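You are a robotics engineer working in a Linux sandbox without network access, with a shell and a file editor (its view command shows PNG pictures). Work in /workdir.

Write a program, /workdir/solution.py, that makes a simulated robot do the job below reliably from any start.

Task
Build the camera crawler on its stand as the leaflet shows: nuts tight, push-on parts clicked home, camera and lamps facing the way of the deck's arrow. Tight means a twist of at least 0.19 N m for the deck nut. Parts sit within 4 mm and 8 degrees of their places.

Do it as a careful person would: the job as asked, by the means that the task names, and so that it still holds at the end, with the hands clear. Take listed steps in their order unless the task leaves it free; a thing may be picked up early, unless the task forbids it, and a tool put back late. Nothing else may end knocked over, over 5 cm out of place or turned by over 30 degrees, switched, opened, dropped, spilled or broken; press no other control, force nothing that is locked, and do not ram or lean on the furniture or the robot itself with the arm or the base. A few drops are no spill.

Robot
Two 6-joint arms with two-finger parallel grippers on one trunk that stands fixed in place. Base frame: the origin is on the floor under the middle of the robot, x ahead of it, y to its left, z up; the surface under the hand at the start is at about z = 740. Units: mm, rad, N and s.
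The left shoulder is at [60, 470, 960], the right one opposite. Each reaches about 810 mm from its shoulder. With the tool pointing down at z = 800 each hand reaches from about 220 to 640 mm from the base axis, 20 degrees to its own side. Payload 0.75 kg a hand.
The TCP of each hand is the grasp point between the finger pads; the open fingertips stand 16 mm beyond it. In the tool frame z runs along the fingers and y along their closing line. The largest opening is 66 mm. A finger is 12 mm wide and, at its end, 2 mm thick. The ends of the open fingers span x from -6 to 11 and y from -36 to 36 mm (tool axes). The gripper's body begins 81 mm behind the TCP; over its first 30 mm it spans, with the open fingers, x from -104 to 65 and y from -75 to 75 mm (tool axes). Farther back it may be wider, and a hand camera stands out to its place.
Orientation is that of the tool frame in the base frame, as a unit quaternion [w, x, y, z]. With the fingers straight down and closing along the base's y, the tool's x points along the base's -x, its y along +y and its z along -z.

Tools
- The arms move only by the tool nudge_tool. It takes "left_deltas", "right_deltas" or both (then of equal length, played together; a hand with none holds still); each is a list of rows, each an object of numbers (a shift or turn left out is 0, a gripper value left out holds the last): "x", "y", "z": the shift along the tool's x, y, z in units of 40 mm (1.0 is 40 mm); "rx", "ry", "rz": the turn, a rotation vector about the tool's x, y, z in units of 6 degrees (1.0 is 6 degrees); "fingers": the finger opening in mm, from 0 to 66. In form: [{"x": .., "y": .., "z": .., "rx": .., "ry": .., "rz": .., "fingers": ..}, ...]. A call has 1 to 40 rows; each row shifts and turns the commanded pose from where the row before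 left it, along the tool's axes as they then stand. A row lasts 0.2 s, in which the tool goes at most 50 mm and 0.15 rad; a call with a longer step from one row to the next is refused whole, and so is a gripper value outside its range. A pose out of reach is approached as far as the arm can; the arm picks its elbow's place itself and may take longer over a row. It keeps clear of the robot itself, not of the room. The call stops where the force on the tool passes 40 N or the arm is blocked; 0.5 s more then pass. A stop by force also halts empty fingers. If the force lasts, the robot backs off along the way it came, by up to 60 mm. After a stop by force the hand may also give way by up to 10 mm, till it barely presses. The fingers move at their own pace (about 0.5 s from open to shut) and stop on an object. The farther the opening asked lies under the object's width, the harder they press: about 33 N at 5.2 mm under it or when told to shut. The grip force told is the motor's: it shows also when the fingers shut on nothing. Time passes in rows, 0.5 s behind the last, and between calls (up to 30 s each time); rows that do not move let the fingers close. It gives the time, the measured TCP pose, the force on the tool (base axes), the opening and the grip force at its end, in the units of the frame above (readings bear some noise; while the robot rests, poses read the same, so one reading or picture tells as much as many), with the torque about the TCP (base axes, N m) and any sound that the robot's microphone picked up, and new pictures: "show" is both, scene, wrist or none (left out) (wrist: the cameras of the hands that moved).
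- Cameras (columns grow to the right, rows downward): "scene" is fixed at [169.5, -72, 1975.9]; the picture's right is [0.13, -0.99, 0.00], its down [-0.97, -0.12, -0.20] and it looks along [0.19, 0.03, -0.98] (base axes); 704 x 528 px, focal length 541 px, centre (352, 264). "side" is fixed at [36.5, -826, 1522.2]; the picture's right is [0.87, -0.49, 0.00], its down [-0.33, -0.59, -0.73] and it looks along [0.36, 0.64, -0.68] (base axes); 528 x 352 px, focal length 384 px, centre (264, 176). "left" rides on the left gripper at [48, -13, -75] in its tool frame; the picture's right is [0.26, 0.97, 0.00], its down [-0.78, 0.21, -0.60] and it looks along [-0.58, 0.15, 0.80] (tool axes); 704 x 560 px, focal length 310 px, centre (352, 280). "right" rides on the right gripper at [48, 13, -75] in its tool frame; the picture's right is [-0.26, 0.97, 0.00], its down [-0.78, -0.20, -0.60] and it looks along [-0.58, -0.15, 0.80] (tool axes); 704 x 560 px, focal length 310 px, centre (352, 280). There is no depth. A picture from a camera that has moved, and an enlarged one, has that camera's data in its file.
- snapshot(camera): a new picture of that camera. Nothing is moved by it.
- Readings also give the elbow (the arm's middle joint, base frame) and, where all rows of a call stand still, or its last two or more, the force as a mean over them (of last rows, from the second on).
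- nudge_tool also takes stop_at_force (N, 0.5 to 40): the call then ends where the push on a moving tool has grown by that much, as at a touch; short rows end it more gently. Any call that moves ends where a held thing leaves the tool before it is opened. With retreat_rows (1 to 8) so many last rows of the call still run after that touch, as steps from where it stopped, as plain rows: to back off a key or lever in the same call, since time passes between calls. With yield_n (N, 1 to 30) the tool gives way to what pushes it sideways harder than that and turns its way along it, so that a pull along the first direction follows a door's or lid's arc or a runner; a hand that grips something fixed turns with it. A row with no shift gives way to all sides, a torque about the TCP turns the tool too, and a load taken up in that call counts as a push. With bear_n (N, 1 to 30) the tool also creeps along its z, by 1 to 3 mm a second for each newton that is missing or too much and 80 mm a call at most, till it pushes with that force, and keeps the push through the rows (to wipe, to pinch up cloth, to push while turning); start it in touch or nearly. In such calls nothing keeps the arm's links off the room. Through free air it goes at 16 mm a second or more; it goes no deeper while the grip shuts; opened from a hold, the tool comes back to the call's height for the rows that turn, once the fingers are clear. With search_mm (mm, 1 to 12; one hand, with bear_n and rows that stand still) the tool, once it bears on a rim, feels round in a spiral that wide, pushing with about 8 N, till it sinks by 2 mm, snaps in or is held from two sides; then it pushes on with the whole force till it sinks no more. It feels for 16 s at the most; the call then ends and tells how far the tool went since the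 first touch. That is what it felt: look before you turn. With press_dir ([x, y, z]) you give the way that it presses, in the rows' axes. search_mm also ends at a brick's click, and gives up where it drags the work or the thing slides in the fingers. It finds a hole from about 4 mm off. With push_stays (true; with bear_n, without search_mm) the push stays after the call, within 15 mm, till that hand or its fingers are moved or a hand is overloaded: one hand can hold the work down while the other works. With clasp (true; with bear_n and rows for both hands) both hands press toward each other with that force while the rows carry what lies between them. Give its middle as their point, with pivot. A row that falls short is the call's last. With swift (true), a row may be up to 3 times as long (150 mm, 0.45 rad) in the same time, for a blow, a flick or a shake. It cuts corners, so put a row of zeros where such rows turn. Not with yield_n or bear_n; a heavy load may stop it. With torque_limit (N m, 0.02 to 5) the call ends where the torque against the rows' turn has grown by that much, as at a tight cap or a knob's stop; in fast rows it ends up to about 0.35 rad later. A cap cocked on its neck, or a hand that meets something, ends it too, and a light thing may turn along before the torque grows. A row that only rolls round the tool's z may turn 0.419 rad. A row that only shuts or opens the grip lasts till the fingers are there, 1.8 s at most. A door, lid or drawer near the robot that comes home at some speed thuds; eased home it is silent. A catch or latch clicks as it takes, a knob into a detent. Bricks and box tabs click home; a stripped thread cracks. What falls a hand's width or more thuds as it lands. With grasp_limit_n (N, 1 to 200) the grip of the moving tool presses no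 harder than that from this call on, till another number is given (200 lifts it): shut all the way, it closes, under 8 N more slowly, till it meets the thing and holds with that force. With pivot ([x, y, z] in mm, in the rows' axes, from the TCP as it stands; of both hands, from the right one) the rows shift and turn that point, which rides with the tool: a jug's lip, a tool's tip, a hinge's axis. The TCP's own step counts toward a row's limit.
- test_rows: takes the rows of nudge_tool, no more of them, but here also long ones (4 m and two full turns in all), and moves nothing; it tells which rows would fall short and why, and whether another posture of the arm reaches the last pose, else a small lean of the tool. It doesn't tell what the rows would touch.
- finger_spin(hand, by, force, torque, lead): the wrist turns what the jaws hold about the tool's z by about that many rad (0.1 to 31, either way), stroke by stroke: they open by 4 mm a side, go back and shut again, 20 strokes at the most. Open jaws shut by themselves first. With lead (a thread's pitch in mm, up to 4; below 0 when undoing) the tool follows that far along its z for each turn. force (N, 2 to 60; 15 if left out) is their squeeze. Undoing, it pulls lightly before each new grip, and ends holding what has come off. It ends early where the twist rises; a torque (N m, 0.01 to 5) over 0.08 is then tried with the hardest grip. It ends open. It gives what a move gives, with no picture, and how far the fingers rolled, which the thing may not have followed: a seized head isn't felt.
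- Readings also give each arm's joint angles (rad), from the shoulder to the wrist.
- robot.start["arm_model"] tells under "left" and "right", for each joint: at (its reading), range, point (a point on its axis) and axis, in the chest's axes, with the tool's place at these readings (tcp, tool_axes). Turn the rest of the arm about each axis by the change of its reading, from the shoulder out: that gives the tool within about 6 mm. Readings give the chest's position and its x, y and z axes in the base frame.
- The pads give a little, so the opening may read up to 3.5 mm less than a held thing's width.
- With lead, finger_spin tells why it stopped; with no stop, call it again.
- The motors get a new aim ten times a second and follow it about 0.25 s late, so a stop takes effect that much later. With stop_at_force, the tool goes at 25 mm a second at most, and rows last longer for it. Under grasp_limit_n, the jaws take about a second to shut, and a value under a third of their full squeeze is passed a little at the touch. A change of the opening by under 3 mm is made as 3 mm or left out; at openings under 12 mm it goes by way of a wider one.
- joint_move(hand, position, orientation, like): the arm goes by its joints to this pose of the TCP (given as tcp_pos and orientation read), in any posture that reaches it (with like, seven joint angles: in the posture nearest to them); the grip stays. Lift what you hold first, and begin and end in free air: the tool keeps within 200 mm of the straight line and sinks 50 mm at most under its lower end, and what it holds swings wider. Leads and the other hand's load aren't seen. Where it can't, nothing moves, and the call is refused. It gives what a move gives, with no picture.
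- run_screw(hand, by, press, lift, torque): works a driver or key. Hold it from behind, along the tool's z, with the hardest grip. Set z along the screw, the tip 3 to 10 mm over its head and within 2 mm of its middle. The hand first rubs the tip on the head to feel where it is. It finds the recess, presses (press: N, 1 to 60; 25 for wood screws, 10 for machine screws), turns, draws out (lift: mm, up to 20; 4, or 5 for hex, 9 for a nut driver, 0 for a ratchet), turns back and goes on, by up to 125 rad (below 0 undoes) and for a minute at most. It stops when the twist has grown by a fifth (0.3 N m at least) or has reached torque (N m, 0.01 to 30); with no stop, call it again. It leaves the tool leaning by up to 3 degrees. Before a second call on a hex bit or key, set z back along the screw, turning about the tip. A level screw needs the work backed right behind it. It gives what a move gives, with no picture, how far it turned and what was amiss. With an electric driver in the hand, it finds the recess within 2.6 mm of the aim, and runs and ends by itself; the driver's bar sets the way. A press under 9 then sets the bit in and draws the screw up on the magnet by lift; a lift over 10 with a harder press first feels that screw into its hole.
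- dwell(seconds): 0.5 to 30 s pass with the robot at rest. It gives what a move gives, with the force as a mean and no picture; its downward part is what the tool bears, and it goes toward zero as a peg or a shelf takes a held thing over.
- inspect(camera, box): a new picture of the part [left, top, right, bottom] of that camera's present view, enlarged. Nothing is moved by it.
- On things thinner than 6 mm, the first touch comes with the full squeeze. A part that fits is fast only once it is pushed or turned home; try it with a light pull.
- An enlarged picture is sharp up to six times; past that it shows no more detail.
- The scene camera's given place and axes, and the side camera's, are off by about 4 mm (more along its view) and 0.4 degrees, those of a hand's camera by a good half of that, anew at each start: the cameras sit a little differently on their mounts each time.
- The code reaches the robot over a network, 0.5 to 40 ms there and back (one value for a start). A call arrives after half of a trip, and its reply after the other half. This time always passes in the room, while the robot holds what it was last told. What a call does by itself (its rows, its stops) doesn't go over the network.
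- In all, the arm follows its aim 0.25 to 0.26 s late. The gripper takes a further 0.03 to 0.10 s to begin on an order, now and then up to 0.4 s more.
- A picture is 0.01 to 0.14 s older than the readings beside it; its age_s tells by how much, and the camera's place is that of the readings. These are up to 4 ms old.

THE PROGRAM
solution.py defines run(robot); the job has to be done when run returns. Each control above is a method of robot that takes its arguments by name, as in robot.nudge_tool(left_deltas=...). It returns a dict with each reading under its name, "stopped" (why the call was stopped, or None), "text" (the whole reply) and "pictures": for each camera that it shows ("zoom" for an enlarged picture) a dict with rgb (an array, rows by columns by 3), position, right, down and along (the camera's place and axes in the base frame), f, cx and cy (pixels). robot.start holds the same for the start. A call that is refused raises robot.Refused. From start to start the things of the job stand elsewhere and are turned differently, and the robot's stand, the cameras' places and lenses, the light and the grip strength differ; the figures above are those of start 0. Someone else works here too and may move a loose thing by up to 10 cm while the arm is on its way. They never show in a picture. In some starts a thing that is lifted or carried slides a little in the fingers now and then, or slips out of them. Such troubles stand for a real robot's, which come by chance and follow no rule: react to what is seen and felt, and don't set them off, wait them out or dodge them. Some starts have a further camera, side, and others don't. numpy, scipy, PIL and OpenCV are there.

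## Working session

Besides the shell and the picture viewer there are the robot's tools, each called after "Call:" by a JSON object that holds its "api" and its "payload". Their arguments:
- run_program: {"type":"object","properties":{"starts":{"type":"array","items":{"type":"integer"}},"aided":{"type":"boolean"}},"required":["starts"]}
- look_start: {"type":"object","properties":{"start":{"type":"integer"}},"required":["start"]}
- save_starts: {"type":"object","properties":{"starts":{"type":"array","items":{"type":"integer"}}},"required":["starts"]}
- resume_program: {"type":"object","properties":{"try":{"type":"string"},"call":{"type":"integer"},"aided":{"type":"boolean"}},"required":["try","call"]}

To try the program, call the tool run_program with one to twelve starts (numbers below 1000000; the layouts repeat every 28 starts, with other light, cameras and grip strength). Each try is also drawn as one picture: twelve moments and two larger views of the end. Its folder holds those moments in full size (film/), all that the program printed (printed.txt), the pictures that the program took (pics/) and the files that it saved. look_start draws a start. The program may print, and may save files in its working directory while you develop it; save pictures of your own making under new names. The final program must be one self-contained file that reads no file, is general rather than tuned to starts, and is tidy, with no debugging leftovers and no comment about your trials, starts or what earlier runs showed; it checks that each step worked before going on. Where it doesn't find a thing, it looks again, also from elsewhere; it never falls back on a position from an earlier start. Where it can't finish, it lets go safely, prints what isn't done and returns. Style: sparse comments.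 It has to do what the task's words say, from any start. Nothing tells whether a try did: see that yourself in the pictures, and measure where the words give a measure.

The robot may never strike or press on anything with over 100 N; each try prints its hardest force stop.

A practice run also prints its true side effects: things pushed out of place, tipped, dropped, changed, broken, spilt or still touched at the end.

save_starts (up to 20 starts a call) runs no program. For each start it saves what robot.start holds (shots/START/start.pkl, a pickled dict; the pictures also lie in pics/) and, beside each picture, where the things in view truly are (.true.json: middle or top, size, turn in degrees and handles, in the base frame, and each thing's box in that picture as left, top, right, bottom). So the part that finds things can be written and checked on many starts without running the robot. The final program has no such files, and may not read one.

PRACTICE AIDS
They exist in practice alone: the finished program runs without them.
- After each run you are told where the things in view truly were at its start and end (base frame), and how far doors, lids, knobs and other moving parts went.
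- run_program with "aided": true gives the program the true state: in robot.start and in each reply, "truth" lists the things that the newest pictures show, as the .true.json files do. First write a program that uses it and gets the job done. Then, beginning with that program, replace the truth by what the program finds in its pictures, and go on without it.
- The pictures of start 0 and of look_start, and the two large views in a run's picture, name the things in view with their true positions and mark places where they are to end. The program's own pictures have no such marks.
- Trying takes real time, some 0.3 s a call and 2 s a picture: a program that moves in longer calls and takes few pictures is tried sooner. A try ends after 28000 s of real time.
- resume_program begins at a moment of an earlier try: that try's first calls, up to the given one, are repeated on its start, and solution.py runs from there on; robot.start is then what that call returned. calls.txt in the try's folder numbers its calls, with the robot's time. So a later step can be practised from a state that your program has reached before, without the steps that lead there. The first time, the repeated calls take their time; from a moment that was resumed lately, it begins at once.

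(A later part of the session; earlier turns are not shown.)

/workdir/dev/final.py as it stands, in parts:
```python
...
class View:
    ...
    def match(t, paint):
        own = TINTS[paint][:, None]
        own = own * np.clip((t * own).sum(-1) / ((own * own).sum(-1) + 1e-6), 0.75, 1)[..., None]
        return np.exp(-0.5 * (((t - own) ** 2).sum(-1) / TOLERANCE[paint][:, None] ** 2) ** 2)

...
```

View /workdir/pics/m.png

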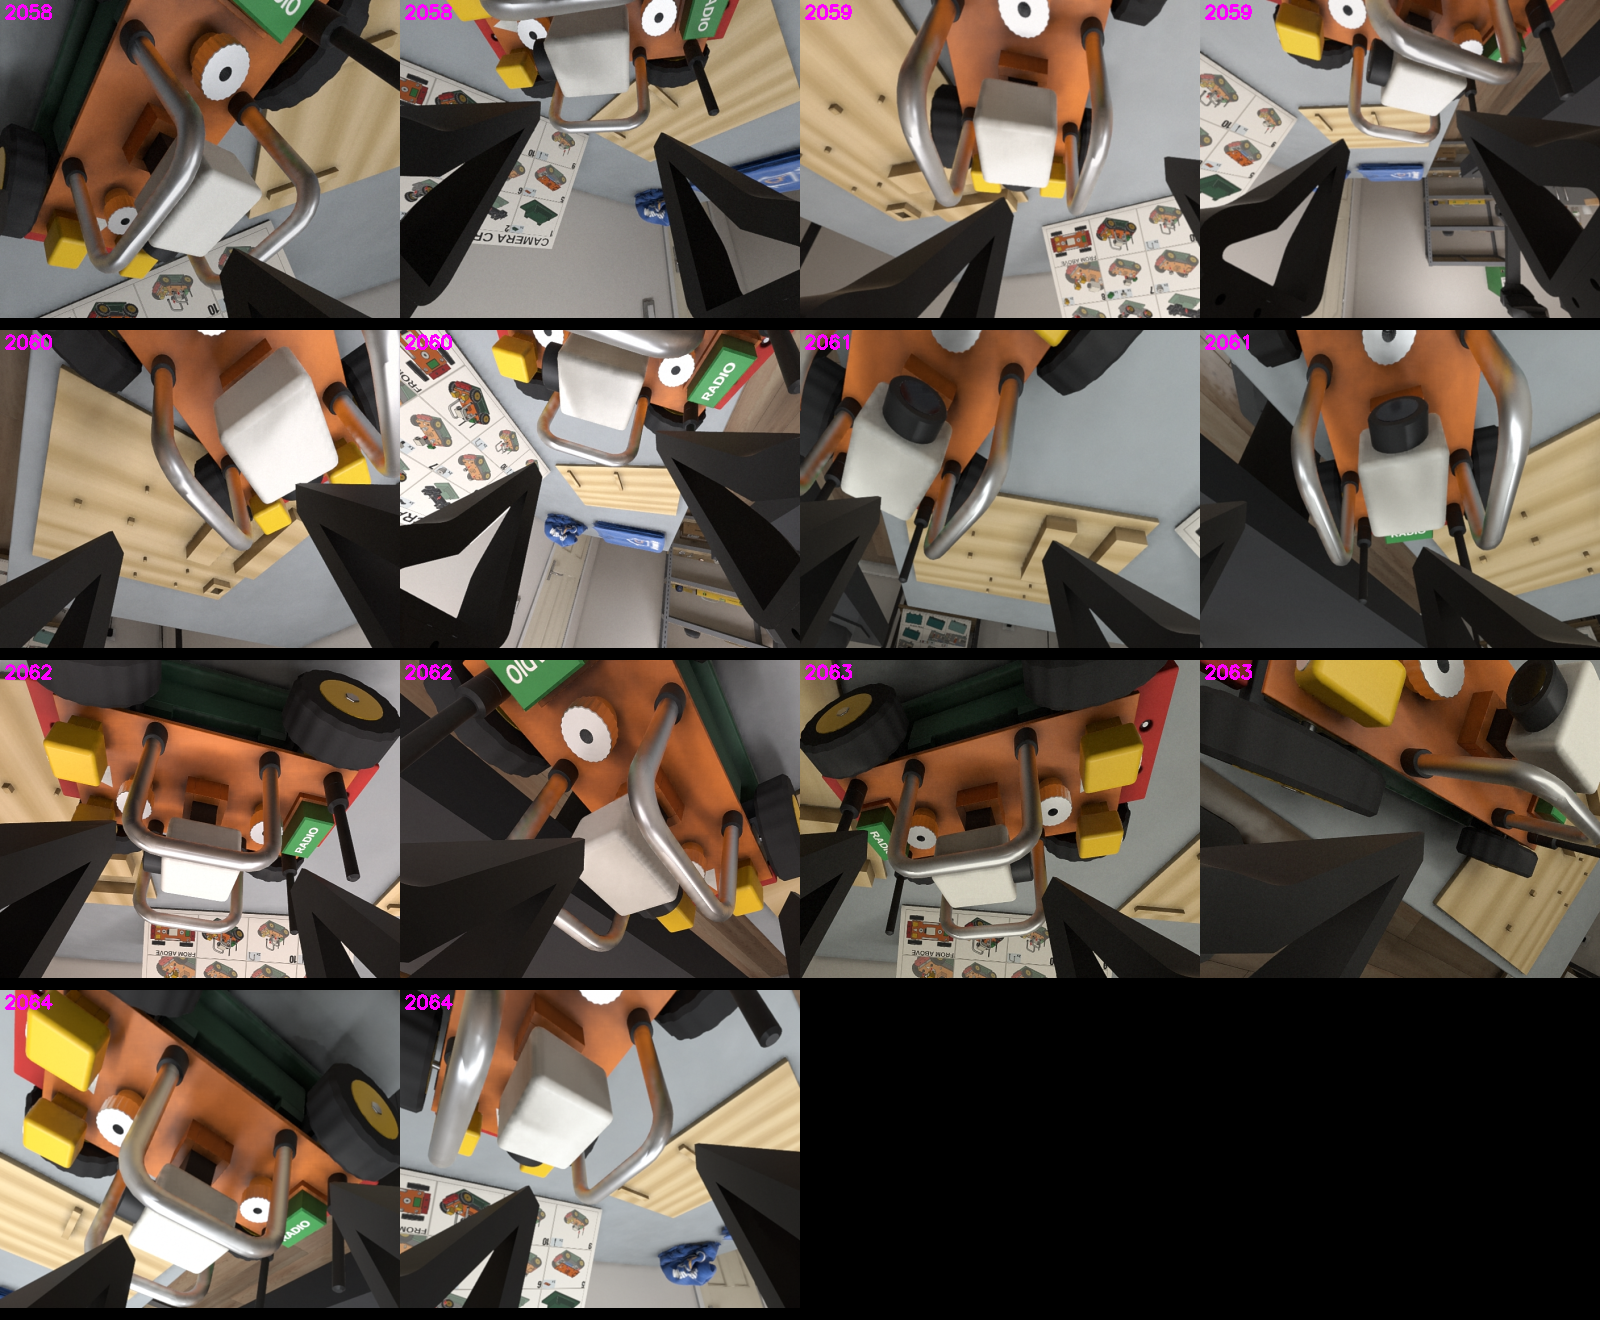

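```bash
cd /workdir/dev; cmp final.py ../solution.py && echo same; grep -n '^TIGHT\|TIGHT =' p*.py | grep -v '\.0'; python3 - <<'EOF'
import glob,re
for p in sorted(glob.glob('/workdir/runs/064*/log.txt')):
    groups=[];last=-99
    for l in open(p):
        m=re.match(r'\[(\d+)\] say roll (\S+) (\S+)',l)
        if m:
            if int(m[1])-last>25: groups.append([])
            last=int(m[1]); groups[-1].append(float(m[3]))
    print(p.split('/')[3],[max(g) for g in groups])
EOF
```

```text
same
p8_job.py:5:TIGHT = 0.27
064_start2044 [0.42, 0.41]
064_start2045 [0.43, 0.39]
064_start2046 [0.51, 0.41]
064_start2047 [0.39, 0.39]
064_start2048 [0.49, 0.39]
064_start2049 [0.44, 0.4]
064_start2050 [0.48, 0.39]
```

Call:
{"api": "run_program", "payload": {"starts": [2065,2066,2067,2068,2069,2070,2071]}}

```text
start 2065: the program ran to its end; ended at 2723 s after 1514 calls; force stops 0; side effects: none; picture: runs/067_start2065/film.png
truly, at the start (base frame, mm): work stand middle [561.0, 108.0, 768.0], turned 166.0 degrees; crawler chassis middle [463.0, 599.0, 779.0], turned -158.0 degrees; drive wheel unit middle [351.0, 27.0, 768.0], turned 176.0 degrees; drive wheel unit middle [510.0, -186.0, 787.0], turned -91.0 degrees; drive wheel unit middle [518.0, -3.0, 768.0], turned 2.0 degrees; drive wheel unit middle [600.0, -187.0, 787.0], turned -91.0 degrees; battery pack middle [440.0, 381.0, 762.0], turned -93.0 degrees; crawler bumper middle [645.0, -397.0, 750.0], turned 159.0 degrees; crawler bumper middle [342.0, -228.0, 759.0], turned -126.0 degrees; crawler deck middle [581.0, 410.0, 769.0], turned -2.0 degrees; roll bar middle [498.0, -260.0, 799.0], turned -1.0 degrees; roll bar middle [497.0, -306.0, 799.0], turned -1.0 degrees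; radio receiver middle [658.0, 212.0, 752.0], turned -79.0 degrees; mast camera middle [540.0, -406.0, 760.0], turned 174.0 degrees; deck nut middle [412.0, 161.0, 752.0], turned 137.0 degrees; deck nut middle [468.0, -363.0, 752.0], turned 142.0 degrees
truly, at the end (base frame, mm): work stand middle [386.0, 109.0, 768.0], turned -110.0 degrees; crawler chassis middle [386.0, 110.0, 816.0], turned 69.0 degrees; drive wheel unit middle [375.0, 197.0, 810.0], turned -110.0 degrees; drive wheel unit middle [396.0, 22.0, 810.0], turned 69.0 degrees; drive wheel unit middle [451.0, 168.0, 810.0], turned 69.0 degrees; drive wheel unit middle [321.0, 52.0, 810.0], turned -111.0 degrees; battery pack middle [385.0, 109.0, 813.0], turned -111.0 degrees; crawler bumper middle [426.0, 215.0, 806.0], turned -111.0 degrees; crawler bumper middle [346.0, 4.0, 806.0], turned -111.0 degrees; crawler deck middle [386.0, 109.0, 841.0], turned 69.0 degrees; roll bar middle [349.0, 122.0, 883.0], turned -110.0 degrees; roll bar middle [424.0, 95.0, 883.0], turned -111.0 degrees; radio receiver middle [357.0, 31.0, 846.0], turned -110.0 degrees; mast camera middle [388.0, 112.0, 875.0], turned 69.0 degrees; deck nut middle [404.0, 157.0, 846.0], turned 93.0 degrees; deck nut middle [368.0, 63.0, 846.0], turned 96.0 degrees
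The crawler is built.

start 2066: the program ran to its end; ended at 2242 s after 1250 calls; force stops 0; side effects: none; picture: runs/067_start2066/film.png
truly, at the start (base frame, mm): work stand middle [572.0, -75.0, 768.0], turned 50.0 degrees; crawler chassis middle [531.0, 436.0, 778.0], turned 84.0 degrees; drive wheel unit middle [433.0, 14.0, 768.0], turned -93.0 degrees; drive wheel unit middle [518.0, -338.0, 787.0], turned -95.0 degrees; drive wheel unit middle [615.0, -258.0, 787.0], turned -95.0 degrees; drive wheel unit middle [608.0, -346.0, 787.0], turned -95.0 degrees; battery pack middle [409.0, 215.0, 762.0], turned -91.0 degrees; crawler bumper middle [366.0, -395.0, 759.0], turned -95.0 degrees; crawler bumper middle [615.0, -577.0, 750.0], turned -28.0 degrees; crawler deck middle [546.0, 214.0, 769.0], turned -1.0 degrees; roll bar middle [499.0, -411.0, 799.0], turned -5.0 degrees; roll bar middle [495.0, -456.0, 799.0], turned -5.0 degrees; radio receiver middle [320.0, 310.0, 761.0], turned 117.0 degrees; mast camera middle [773.0, -497.0, 760.0], turned 130.0 degrees; deck nut middle [314.0, 86.0, 752.0], turned -126.0 degrees; deck nut middle [386.0, -284.0, 761.0], turned -35.0 degrees
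truly, at the end (base frame, mm): work stand middle [398.0, -64.0, 768.0], turned 119.0 degrees; crawler chassis middle [398.0, -65.0, 816.0], turned -61.0 degrees; drive wheel unit middle [395.0, 23.0, 810.0], turned 120.0 degrees; drive wheel unit middle [472.0, -112.0, 810.0], turned 120.0 degrees; drive wheel unit middle [401.0, -153.0, 810.0], turned -61.0 degrees; drive wheel unit middle [324.0, -17.0, 810.0], turned -61.0 degrees; battery pack middle [398.0, -65.0, 813.0], turned -61.0 degrees; crawler bumper middle [454.0, -163.0, 806.0], turned -60.0 degrees; crawler bumper middle [343.0, 34.0, 806.0], turned 119.0 degrees; crawler deck middle [398.0, -64.0, 841.0], turned -60.0 degrees; roll bar middle [363.0, -84.0, 883.0], turned 120.0 degrees; roll bar middle [432.0, -44.0, 883.0], turned 120.0 degrees; radio receiver middle [357.0, 8.0, 846.0], turned 119.0 degrees; mast camera middle [400.0, -68.0, 875.0], turned -60.0 degrees; deck nut middle [373.0, -21.0, 846.0], turned -135.0 degrees; deck nut middle [423.0, -108.0, 846.0], turned -52.0 degrees
The crawler is built.

start 2067: the program ran to its end; ended at 3387 s after 1911 calls; force stops 0; side effects: none; picture: runs/067_start2067/film.png
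truly, at the start (base frame, mm): work stand middle [616.0, 167.0, 768.0], turned -8.0 degrees; crawler chassis middle [555.0, 497.0, 779.0], turned -1.0 degrees; drive wheel unit middle [567.0, -44.0, 771.0], turned -80.0 degrees; drive wheel unit middle [579.0, -189.0, 787.0], turned -90.0 degrees; drive wheel unit middle [583.0, -393.0, 768.0], turned -142.0 degrees; drive wheel unit middle [686.0, -326.0, 778.0], turned 9.0 degrees; battery pack middle [465.0, 294.0, 761.0], turned 115.0 degrees; crawler bumper middle [383.0, -272.0, 759.0], turned -58.0 degrees; crawler bumper middle [355.0, -138.0, 750.0], turned 179.0 degrees; crawler deck middle [620.0, 297.0, 764.0], turned -1.0 degrees; roll bar middle [567.0, -263.0, 799.0], turned 0.0 degrees; roll bar middle [567.0, -309.0, 799.0], turned 0.0 degrees; radio receiver middle [427.0, 18.0, 752.0], turned 57.0 degrees; mast camera middle [475.0, -406.0, 760.0], turned -152.0 degrees; deck nut middle [680.0, -234.0, 761.0], turned -57.0 degrees; deck nut middle [658.0, -66.0, 761.0], turned -28.0 degrees
truly, at the end (base frame, mm): work stand middle [465.0, 140.0, 768.0], turned -8.0 degrees; crawler chassis middle [465.0, 140.0, 816.0], turned -7.0 degrees; drive wheel unit middle [393.0, 190.0, 810.0], turned 173.0 degrees; drive wheel unit middle [538.0, 90.0, 810.0], turned -6.0 degrees; drive wheel unit middle [384.0, 109.0, 810.0], turned -7.0 degrees; drive wheel unit middle [548.0, 172.0, 810.0], turned 173.0 degrees; battery pack middle [465.0, 141.0, 813.0], turned 173.0 degrees; crawler bumper middle [353.0, 154.0, 806.0], turned 173.0 degrees; crawler bumper middle [577.0, 127.0, 806.0], turned 174.0 degrees; crawler deck middle [466.0, 139.0, 841.0], turned 173.0 degrees; roll bar middle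 [471.0, 179.0, 883.0], turned -7.0 degrees; roll bar middle [462.0, 100.0, 883.0], turned -7.0 degrees; radio receiver middle [549.0, 129.0, 846.0], turned -7.0 degrees; mast camera middle [462.0, 140.0, 875.0], turned 171.0 degrees; deck nut middle [515.0, 134.0, 846.0], turned -148.0 degrees; deck nut middle [416.0, 146.0, 846.0], turned 31.0 degrees
The crawler is built.

start 2068: the program ran to its end; ended at 4170 s after 2413 calls; force stops 0; side effects: none; picture: runs/067_start2068/film.png
truly, at the start (base frame, mm): work stand middle [501.0, 151.0, 768.0], turned 179.0 degrees; crawler chassis middle [537.0, 641.0, 778.0], turned -109.0 degrees; drive wheel unit middle [536.0, 28.0, 769.0], turned -27.0 degrees; drive wheel unit middle [529.0, -139.0, 787.0], turned -90.0 degrees; drive wheel unit middle [619.0, -51.0, 787.0], turned -90.0 degrees; drive wheel unit middle [619.0, -139.0, 787.0], turned -90.0 degrees; battery pack middle [425.0, 417.0, 762.0], turned -89.0 degrees; crawler bumper middle [338.0, -384.0, 750.0], turned -165.0 degrees; crawler bumper middle [354.0, -264.0, 759.0], turned -179.0 degrees; crawler deck middle [562.0, 420.0, 769.0], turned 1.0 degrees; roll bar middle [517.0, -213.0, 799.0], turned 0.0 degrees; roll bar middle [517.0, -259.0, 799.0], turned 0.0 degrees; radio receiver middle [437.0, 254.0, 752.0], turned -139.0 degrees; mast camera middle [630.0, -296.0, 764.0], turned -101.0 degrees; deck nut middle [639.0, 32.0, 752.0], turned -160.0 degrees; deck nut middle [334.0, 58.0, 752.0], turned 170.0 degrees
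truly, at the end (base frame, mm): work stand middle [414.0, 107.0, 768.0], turned -138.0 degrees; crawler chassis middle [413.0, 106.0, 816.0], turned -138.0 degrees; drive wheel unit middle [444.0, 189.0, 810.0], turned -138.0 degrees; drive wheel unit middle [382.0, 24.0, 810.0], turned 42.0 degrees; drive wheel unit middle [328.0, 85.0, 810.0], turned -138.0 degrees; drive wheel unit middle [498.0, 127.0, 810.0], turned 42.0 degrees; battery pack middle [413.0, 106.0, 813.0], turned 42.0 degrees; crawler bumper middle [497.0, 181.0, 806.0], turned 42.0 degrees; crawler bumper middle [330.0, 30.0, 806.0], turned -138.0 degrees; crawler deck middle [414.0, 105.0, 841.0], turned 42.0 degrees; roll bar middle [387.0, 135.0, 883.0], turned 42.0 degrees; roll bar middle [441.0, 75.0, 883.0], turned -138.0 degrees; radio receiver middle [352.0, 50.0, 846.0], turned -139.0 degrees; mast camera middle [417.0, 108.0, 875.0], turned 42.0 degrees; deck nut middle [376.0, 73.0, 846.0], turned 171.0 degrees; deck nut middle [451.0, 139.0, 846.0], turned 136.0 degrees
The crawler is built.

start 2069: the program ran to its end; ended at 1580 s after 798 calls; force stops 0; side effects: none; picture: runs/067_start2069/film.png
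truly, at the start (base frame, mm): work stand middle [510.0, 143.0, 768.0], turned 23.0 degrees; crawler chassis middle [412.0, 591.0, 778.0], turned 10.0 degrees; drive wheel unit middle [479.0, -101.0, 787.0], turned -90.0 degrees; drive wheel unit middle [479.0, -189.0, 787.0], turned -90.0 degrees; drive wheel unit middle [550.0, -30.0, 768.0], turned 93.0 degrees; drive wheel unit middle [666.0, -161.0, 768.0], turned -171.0 degrees; battery pack middle [376.0, 382.0, 762.0], turned -86.0 degrees; crawler bumper middle [392.0, -395.0, 750.0], turned -12.0 degrees; crawler bumper middle [363.0, -224.0, 759.0], turned -93.0 degrees; crawler deck middle [513.0, 391.0, 769.0], turned 4.0 degrees; roll bar middle [467.0, -263.0, 799.0], turned 0.0 degrees; roll bar middle [467.0, -309.0, 799.0], turned 0.0 degrees; radio receiver middle [453.0, 275.0, 752.0], turned -82.0 degrees; mast camera middle [609.0, -305.0, 769.0], turned -2.0 degrees; deck nut middle [286.0, -31.0, 752.0], turned 164.0 degrees; deck nut middle [372.0, 114.0, 752.0], turned -35.0 degrees
truly, at the end (base frame, mm): work stand middle [356.0, 22.0, 768.0], turned -6.0 degrees; crawler chassis middle [299.0, 29.0, 816.0], turned -6.0 degrees; drive wheel unit middle [227.0, 78.0, 801.0], turned 174.0 degrees; drive wheel unit middle [372.0, -20.0, 819.0], turned -6.0 degrees; drive wheel unit middle [381.0, 62.0, 819.0], turned 174.0 degrees; drive wheel unit middle [674.0, -432.0, 768.0], turned 150.0 degrees; battery pack middle [376.0, 382.0, 762.0], turned -86.0 degrees; crawler bumper middle [392.0, -395.0, 750.0], turned -12.0 degrees; crawler bumper middle [363.0, -224.0, 759.0], turned -93.0 degrees; crawler deck middle [513.0, 391.0, 769.0], turned 4.0 degrees; roll bar middle [467.0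, -263.0, 799.0], turned 0.0 degrees; roll bar middle [467.0, -309.0, 799.0], turned 0.0 degrees; radio receiver middle [453.0, 275.0, 752.0], turned -82.0 degrees; mast camera middle [609.0, -305.0, 769.0], turned -2.0 degrees; deck nut middle [286.0, -32.0, 752.0], turned 170.0 degrees; deck nut middle [515.0, 501.0, 761.0], turned 25.0 degrees
Stopped: the crawler is not where it was.
Not done: wheel unit, wheel unit, wheel unit, wheel unit, battery, bumper, bumper, deck, deck nut, deck nut, receiver, mast camera, lamp, lamp, antenna, antenna, roll bar, roll bar.

start 2070: the program ran to its end; ended at 2619 s after 1462 calls; force stops 0; side effects: none; picture: runs/067_start2070/film.png
truly, at the start (base frame, mm): work stand middle [552.0, 87.0, 768.0], turned -126.0 degrees; crawler chassis middle [454.0, 556.0, 779.0], turned 81.0 degrees; drive wheel unit middle [529.0, -101.0, 787.0], turned -90.0 degrees; drive wheel unit middle [529.0, -189.0, 787.0], turned -90.0 degrees; drive wheel unit middle [720.0, -309.0, 768.0], turned -8.0 degrees; drive wheel unit middle [619.0, -189.0, 787.0], turned -90.0 degrees; battery pack middle [409.0, 364.0, 762.0], turned -93.0 degrees; crawler bumper middle [336.0, -113.0, 759.0], turned -93.0 degrees; crawler bumper middle [383.0, -311.0, 759.0], turned -90.0 degrees; crawler deck middle [546.0, 356.0, 769.0], turned -3.0 degrees; roll bar middle [517.0, -263.0, 799.0], turned 0.0 degrees; roll bar middle [517.0, -309.0, 799.0], turned 0.0 degrees; radio receiver middle [440.0, 246.0, 752.0], turned 120.0 degrees; mast camera middle [337.0, -183.0, 769.0], turned 157.0 degrees; deck nut middle [644.0, -406.0, 752.0], turned -122.0 degrees; deck nut middle [431.0, 97.0, 752.0], turned 39.0 degrees
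truly, at the end (base frame, mm): work stand middle [378.0, 64.0, 768.0], turned -118.0 degrees; crawler chassis middle [377.0, 64.0, 816.0], turned -118.0 degrees; drive wheel unit middle [305.0, 14.0, 810.0], turned -118.0 degrees; drive wheel unit middle [377.0, -24.0, 810.0], turned 62.0 degrees; drive wheel unit middle [450.0, 114.0, 810.0], turned 63.0 degrees; drive wheel unit middle [376.0, 152.0, 810.0], turned -117.0 degrees; battery pack middle [377.0, 64.0, 813.0], turned -117.0 degrees; crawler bumper middle [429.0, 164.0, 806.0], turned -117.0 degrees; crawler bumper middle [324.0, -36.0, 806.0], turned -118.0 degrees; crawler deck middle [377.0, 64.0, 841.0], turned 62.0 degrees; roll bar middle [413.0, 45.0, 883.0], turned 62.0 degrees; roll bar middle [342.0, 83.0, 883.0], turned 62.0 degrees; radio receiver middle [339.0, -10.0, 846.0], turned 63.0 degrees; mast camera middle [379.0, 67.0, 875.0], turned 62.0 degrees; deck nut middle [354.0, 20.0, 846.0], turned -80.0 degrees; deck nut middle [400.0, 108.0, 846.0], turned -38.0 degrees
The crawler is built.

start 2071: the program ran to its end; ended at 4120 s after 2369 calls; force stops 0; side effects: none; picture: runs/067_start2071/film.png
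truly, at the start (base frame, mm): work stand middle [594.0, 156.0, 768.0], turned 87.0 degrees; crawler chassis middle [436.0, 557.0, 779.0], turned -142.0 degrees; drive wheel unit middle [452.0, 126.0, 768.0], turned 69.0 degrees; drive wheel unit middle [529.0, -189.0, 787.0], turned -90.0 degrees; drive wheel unit middle [619.0, -101.0, 787.0], turned -90.0 degrees; drive wheel unit middle [619.0, -189.0, 787.0], turned -90.0 degrees; battery pack middle [410.0, 366.0, 762.0], turned -88.0 degrees; crawler bumper middle [403.0, 24.0, 750.0], turned -114.0 degrees; crawler bumper middle [477.0, -396.0, 750.0], turned 158.0 degrees; crawler deck middle [547.0, 371.0, 769.0], turned 2.0 degrees; roll bar middle [517.0, -263.0, 799.0], turned 0.0 degrees; roll bar middle [517.0, -309.0, 799.0], turned 0.0 degrees; radio receiver middle [320.0, 53.0, 752.0], turned 87.0 degrees; mast camera middle [662.0, -343.0, 763.0], turned -38.0 degrees; deck nut middle [397.0, -236.0, 761.0], turned 174.0 degrees; deck nut middle [358.0, -374.0, 752.0], turned 27.0 degrees
truly, at the end (base frame, mm): work stand middle [391.0, 61.0, 768.0], turned 77.0 degrees; crawler chassis middle [391.0, 61.0, 816.0], turned 77.0 degrees; drive wheel unit middle [448.0, 128.0, 810.0], turned 78.0 degrees; drive wheel unit middle [413.0, -24.0, 810.0], turned 77.0 degrees; drive wheel unit middle [369.0, 146.0, 810.0], turned -103.0 degrees; drive wheel unit middle [333.0, -5.0, 810.0], turned -103.0 degrees; battery pack middle [391.0, 61.0, 813.0], turned -103.0 degrees; crawler bumper middle [416.0, 171.0, 806.0], turned 77.0 degrees; crawler bumper middle [365.0, -49.0, 806.0], turned 77.0 degrees; crawler deck middle [391.0, 61.0, 841.0], turned 76.0 degrees; roll bar middle [620.0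, -16.0, 746.0], turned 94.0 degrees; roll bar middle [352.0, 71.0, 883.0], turned 76.0 degrees; radio receiver middle [371.0, -19.0, 846.0], turned 75.0 degrees; mast camera middle [392.0, 65.0, 875.0], turned 75.0 degrees; deck nut middle [379.0, 12.0, 846.0], turned 171.0 degrees; deck nut middle [402.0, 110.0, 846.0], turned 91.0 degrees
Stopped: the roll bar can't be got at.
Not done: roll bar.
```

```bash
cd /workdir; cmp dev/final.py solution.py && echo same; free -m | head -2; ls runs/067_start2069/film runs/067_start2071/film | tr '\n' ' '; ls runs/067_start2069/pics/*.png | wc -l; ls runs/067_start2071/pics/*.png | wc -l; grep -n 'def survey' -A52 dev/p8_job.py | cut -c1-170
```

```text
same
               total        used        free      shared  buff/cache   available
Mem:            3984         400        3585          13         233        3584
runs/067_start2069/film: 00_0s.png 01_66s.png 02_122s.png 03_202s.png 04_315s.png 05_433s.png 06_687s.png 07_943s.png 08_1189s.png 09_1322s.png 10_1444s.png 11_1580s.png  runs/067_start2071/film: 00_0s.png 01_104s.png 02_269s.png 03_413s.png 04_798s.png 05_1218s.png 06_1665s.png 07_2278s.png 08_3098s.png 09_3509s.png 10_3935s.png 11_4120s.png 245
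555
151:    def survey(self):
152-        """Find with the scene camera whatever is not where it was; gives its view."""
153-        view, building = self.overview(), any(s.filled for s in self.seats)
154-        if building:
155-            self.follow_crawler(view)
156-        self.loose = [t for t in self.loose if t.kind in FIXTURES or t.kind is STAND and building or self.stays(view, t)]
157-        if self.missing(STAND):
158-            self.station, self.seats, self.tow = None, [], None
159-        finder = self.search(view, self.ghosts[-4:])
160-        if self.ground is None:
161-            self.ground = finder.ground()
162-        return view
163-
164-    def look_about(self, kinds):
165-        """Look from the hands for things of these kinds, as long as any are missing."""
166-        views = self.close_views()
167-        while any(map(self.missing, kinds)) and (view := next(views, None)):
168-            self.search(view)
169-
170-    def calibrate(self, scene):
171-        """Look at the large things from many sides and work out how the arms and cameras truly stand."""
172-        big = [t for t in self.loose if t.kind in (STAND, RACK, BOARD, CHASSIS, DECK)]
173-        flat = [t for t in big if t.kind in (STAND, RACK, BOARD)]
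174-        prior, eye = spread(25, 6), scene.T
175-
176-        def sight(arm, view, thing, mm):
177-            view.T = arm.camera(view.joints) if arm else eye
178-            view.hidden = [(finger_shape(WIDEST), view.T @ inv(arm.mount))] if arm else []
179-            small = view.shrunk(thing.shape.reach / 200 / view.grain(thing.middle))
180-            found = seek(small, thing.shape, thing.T, prior, self.around(view, thing), mm, *[(-5, 0, 5), (-15, 0, 15)] * (mm > 20))
181-            trace("fit", "calib", view, thing, found)  #D
182-            return [sighting(arm, view, thing, found, prior)] if found.score > 0.3 and found.count > 60 else []
183-
184-        overhead, sightings, shots = [s for t in big for s in sight(None, scene, t, 4)], [], []
185-        for arm in self.arms:
186-            own = sorted((t for t in big if t.kind is not STAND), key=lambda t: -SIDES[arm.side] * t.middle[1])
187-            own = [t for t in own if t.kind is not BOARD and (t.kind is RACK) == (arm.side == "right")] or own[:1]
188-            taken, views = [], []
189-            for n, target in enumerate([self.stand, own[0], own[-1]] * 4):
190-                for distance in (90, 150, 260, 400)[n < 6:]:
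191-                    poses, costs = viewpoints(arm, Terrain(self.things()), target.middle,
192-                                              np.add((0, 50), distance + 0.7 * target.shape.reach))
193-                    if len(poses) > 12:
194-                        break
195-                if len(poses):
196-                    q = arm.inverse(poses) * (1, 1, 1, 1, 1, 0.5)
197-                    i = np.argmax(np.min([np.linalg.norm(q - p, axis=1) for p in taken] or [0 * costs], 0) - 0.5 * costs)
198-                    taken.append(q[i])
199-                    self.travel(arm, poses[i], WIDEST)
200-                    views.append(arm.picture())
201-            gains = [g for g in map(white_balance, views) if (g != 1).any()]
202-            arm.gains = np.median(gains, axis=0) if gains else arm.gains
203-            views = [view.tinted(arm.gains) for view in views]
```

View /workdir/runs/067_start2069/film.png

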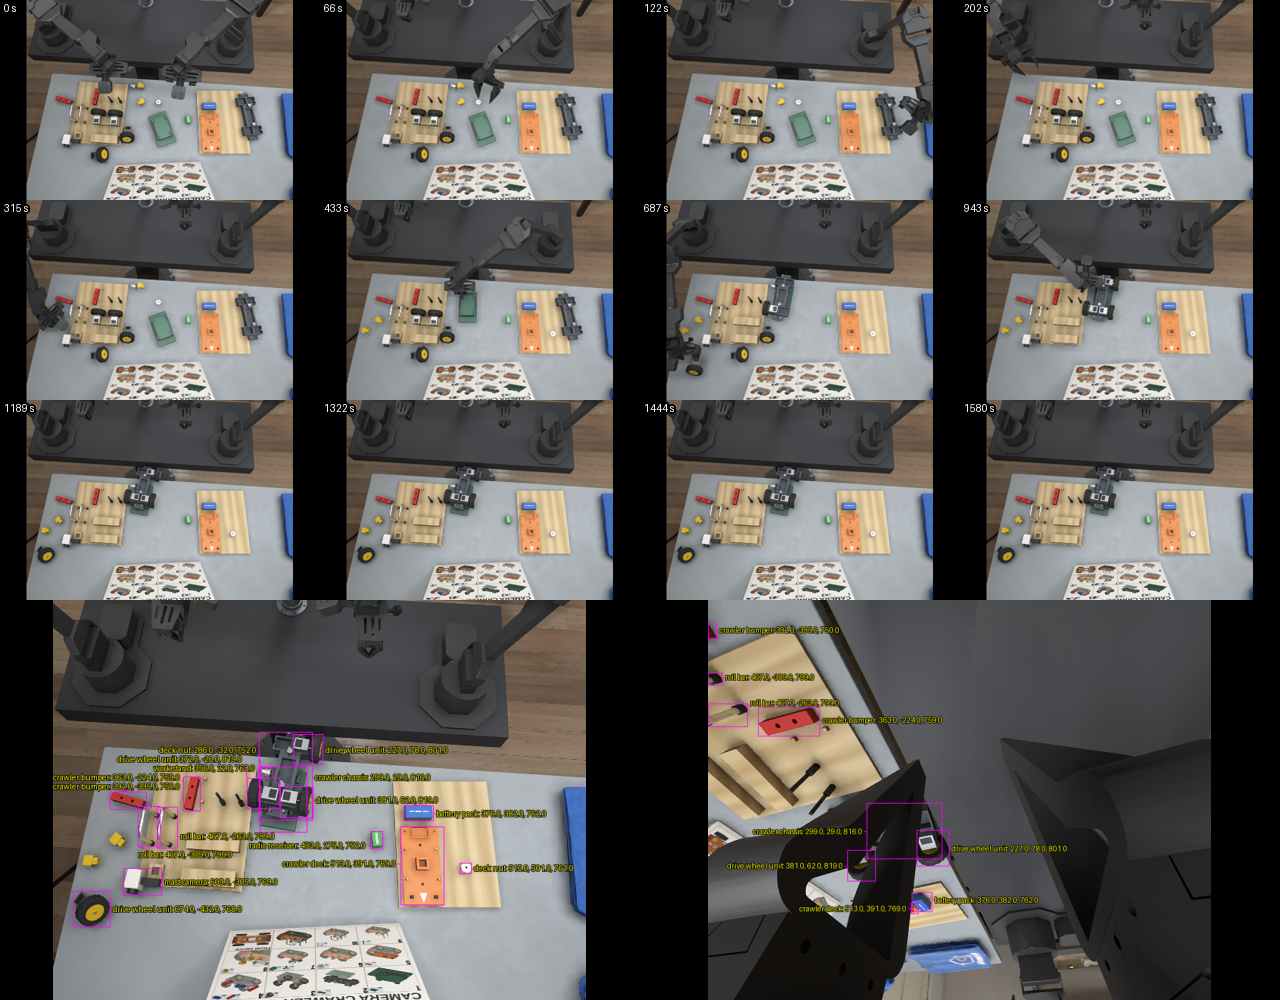

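View /workdir/runs/067_start2071/film.png

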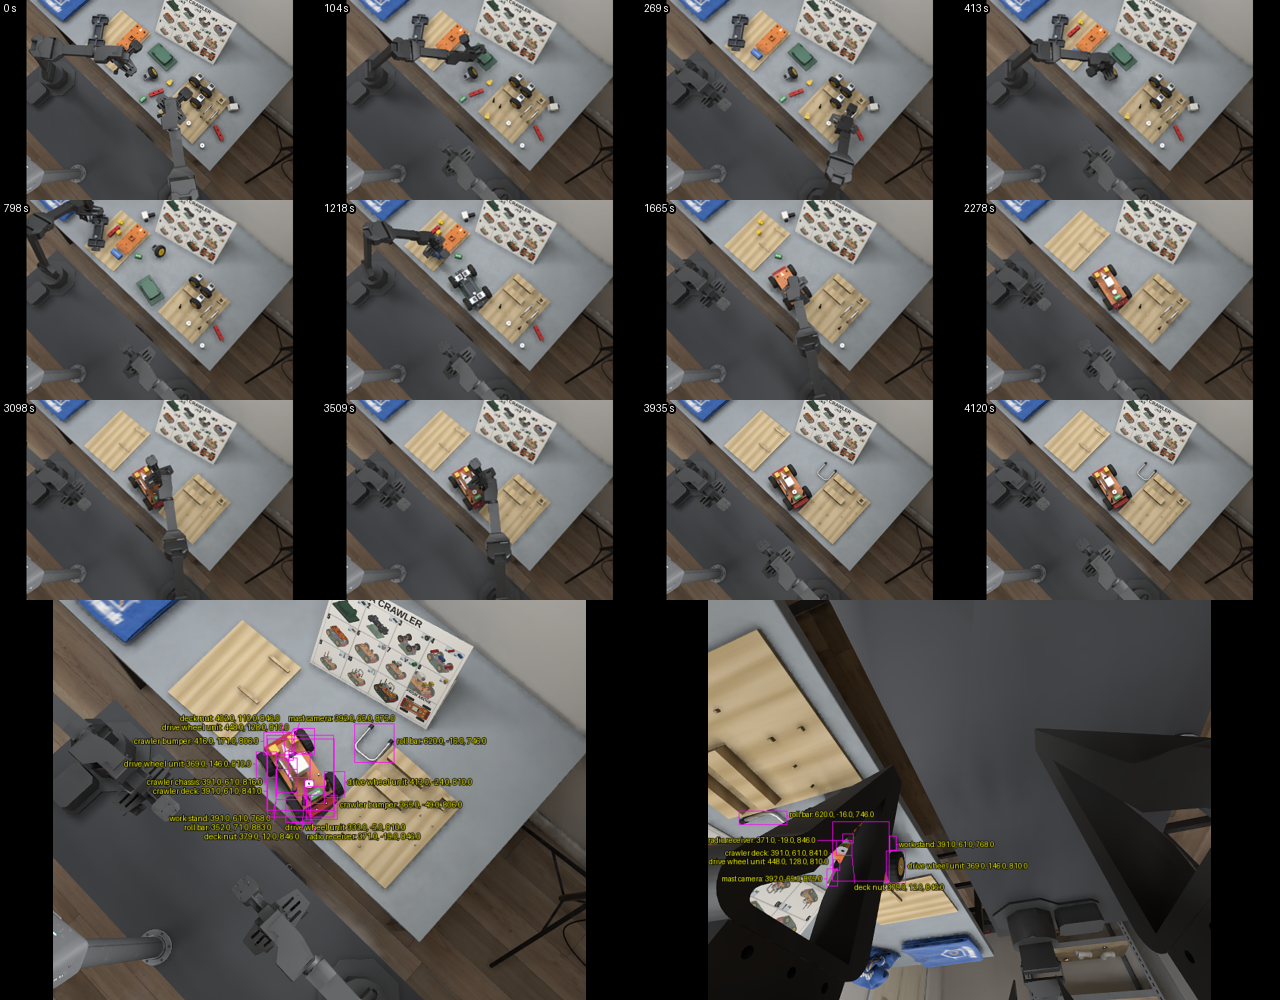

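```bash
cd /workdir/runs; cat > ../dev/seq.py <<'EOF'
import cv2,glob,json,numpy as np,os,sys
r,lo,hi,n,out=sys.argv[1],int(sys.argv[2]),int(sys.argv[3]),int(sys.argv[4]),sys.argv[5]
fs=sorted(glob.glob(f'/workdir/runs/{r}/pics/*.png'),key=lambda p:int(os.path.basename(p).split('_')[0]))
fs=[p for p in fs if lo<=int(os.path.basename(p).split('_')[0])<=hi]
print(len(fs)); fs=[fs[int(i)] for i in np.unique(np.linspace(0,len(fs)-1,n).round())]
rows=[]
for p in fs:
    im=cv2.imread(p); k=300/im.shape[1]; im=cv2.resize(im,None,fx=k,fy=k,interpolation=cv2.INTER_AREA)[:240]
    im=np.pad(im,((0,240-im.shape[0]),(0,300-im.shape[1]),(0,0))); cv2.putText(im,os.path.basename(p).split('_')[0],(4,18),0,0.6,(255,0,255),2); rows.append(im)
rows+= [rows[0]*0]*(-len(rows)%6)
cv2.imwrite(f'/workdir/pics/{out}.png',np.vstack([np.hstack(rows[i:i+6]) for i in range(0,len(rows),6)]))
EOF
awk '$2>900 && $2<1200 {printf "%s:%d%s ", $1,$2,substr($4,1,1)}' 067_start2069/calls.txt | cut -c1-1900; echo; awk '$2>2278 && NR%60==0 {printf "%s:%d ", $1,$2}' 067_start2071/calls.txt; python3 ../dev/seq.py 067_start2069 520 720 30 a; python3 ../dev/seq.py 067_start2071 1750 2300 30 b; cd ../dev; grep -n 'def follow_crawler' -A16 p8_job.py | cut -c1-170; grep -n 'def level_crawler' -A34 p8_job.py | cut -c1-170
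```

```text
441:900n 442:902n 443:902i 444:902i 445:903n 446:905n 447:906n 448:908n 449:910n 450:911n 451:913n 452:914n 453:916n 454:917n 455:919n 456:920n 457:922n 458:923n 459:925n 460:927n 461:928n 462:930n 463:931n 464:933n 465:934n 466:936n 467:937n 468:939n 469:941n 470:942n 471:944n 472:945n 473:947n 474:948n 475:950n 476:951n 477:965n 478:966i 479:967n 480:968n 481:969j 482:972n 483:972i 484:972i 485:975n 486:976n 487:978n 488:979n 489:979i 490:980i 491:980i 492:982n 493:983n 494:985n 495:986n 496:988n 497:990n 498:991n 499:993n 500:994n 501:996n 502:997n 503:999n 504:1000n 505:1002n 506:1003n 507:1005n 508:1007n 509:1008n 510:1010n 511:1011n 512:1013n 513:1014n 514:1016n 515:1017n 516:1019n 517:1020n 518:1022n 519:1023n 520:1025n 521:1027n 522:1028n 523:1030n 524:1031n 525:1033n 526:1034n 527:1036n 528:1037n 529:1039n 530:1041n 531:1042n 532:1044n 533:1066n 534:1066i 535:1068n 536:1070n 537:1070j 538:1073n 539:1073i 540:1073i 541:1075n 542:1077n 543:1078n 544:1080n 545:1080i 546:1080i 547:1082n 548:1083n 549:1085n 550:1087n 551:1088n 552:1090n 553:1091n 554:1093n 555:1094n 556:1096n 557:1097n 558:1099n 559:1101n 560:1102n 561:1104n 562:1105n 563:1107n 564:1108n 565:1110n 566:1112n 567:1113n 568:1115n 569:1116n 570:1118n 571:1119n 572:1121n 573:1122n 574:1124n 575:1125n 576:1127n 577:1128n 578:1130n 579:1132n 580:1133n 581:1135n 582:1136n 583:1138n 584:1139n 585:1141n 586:1142n 587:1144n 588:1146n 589:1150n 590:1150i 591:1152n 592:1153n 593:1154j 594:1156n 595:1156i 596:1156i 597:1159n 598:1159i 599:1159i 600:1162n 601:1162i 602:1162i 603:1164n 604:1164i 605:1172n 606:1172i 607:1173n 608:1175n 609:1176n 610:1177n 611:1178n 612:1180n 613:1181n 614:1182n 615:1189n 616:1189s 617:1189i 618:1189i 619:1189i 620:1189i 621:1189i 622:1189i 

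1260:2339 1320:2424 1380:2513 1440:2596 1500:2696 1560:2862 1620:2962 1680:3045 1740:3129 1800:3216 1860:3315 1920:3406 1980:3492 2040:3574 2100:3657 2160:3739 2220:3822 2280:3934 2340:4058 59
131
135:    def follow_crawler(self, view):
136-        """Find the crawler again, if it was moved."""
137-        base = [s for s in self.seats if s.filled and s.kind in (CHASSIS, DECK)][-1]
138-        if not self.stays(view, base):
139-            riders = [t for t in self.things(base) if t.on_stand is not None]
140-
141-            def tried(T, turns):
142-                others = [(t.shape, T @ inv(base.T) @ t.T) for t in riders]
143-                return seek(view.shrunk(2), base.shape, T, spread((30, 30, 0.3), (0.2, 0.2, 15)), others, 22, turns)
144-
145-            rough = max((tried(shift(x, y) @ base.T, (0, -10, 10)) for x, y in grid(*[range(-90, 91, 30)] * 2)), key=lambda f: f.score)
146-            found = tried(rough.T, (0,))
147-            trace("fit", "crawler", view, base, found)  #D
148-            if found.score > 0.35 and found.score > 1.2 * tried(base.T, (0,)).score:
149-                self.move_crawler(found.T @ inv(base.on_stand))
150-
151-    def survey(self):
767:    def level_crawler(self):
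768-        """A push on its end can leave the light crawler ridden up on the stand's tabs: draw it off them and down.
769-        Tells whether it had to."""
770-        stack = [s for s in self.seats if s.filled and s.kind in (CHASSIS, DECK, CAMERA)]
771-        if not stack or self.covered and not stack[1].done:
772-            return False
773-        seat, handle = stack[self.covered], stack[-1]
774-        width = handle.kind.widths[0]
775-        opening = min(width + 18, WIDEST)
776-        for attempt in range(4):
777-            off = self.look_at_seat(seat, [])
778-            if off is None or angle(off[:3, 2], EZ) < 3.5:
779-                return attempt > 0
780-            lying = seat.T @ off
781-            arm, pose = self.vantage(self.station, [])
782-            if arm and self.covered:
783-                self.travel(arm, pose, WIDEST)
784-                self.look_at_crawler(arm, self.station, 15)
785-            arm, tool = self.handiest(handle.T @ handle.kind.grips[handle.kind.widths == width], opening)
786-            hold = inv(seat.T) @ tool
787-            self.travel(arm, self.over(arm, lying @ hold, 40), WIDEST)
788-            if not self.covered:
789-                self.look_at_crawler(arm, self.station, 3)
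790-            view = self.picture(arm, seat, 15)
791-            found = seek(view, seat.shape, lying, spread(4, 3), self.around(view, seat), 6)
792-            trace("fit", "tilted", view, seat, found, gap(lying, found.T))  #D
793-            lying = found.T if found.score > 0.35 else lying
794-            off = inv(seat.T) @ lying
795-            trace("say", "ridden", mmdeg(gap(np.eye(4), off)))  #D
796-            past = -(2.5 + 2 * attempt) * unit(off[:3, 3] * (1, 1, 0) + off[:3, 2] * (30, -30, 0))
797-            self.pinch(arm, handle, lying @ hold, opening, width)
798-            for way in (frame(past + (off[2, 3] + 3) * EZ, off[:3, :3]), frame(past)):
799-                goal = seat.T @ way @ hold
800-                arm.line(goal, free=False)
801-                arm.line(frame(np.clip((goal - arm.pose)[:3, 3], -10, 10)) @ goal, free=False)
```

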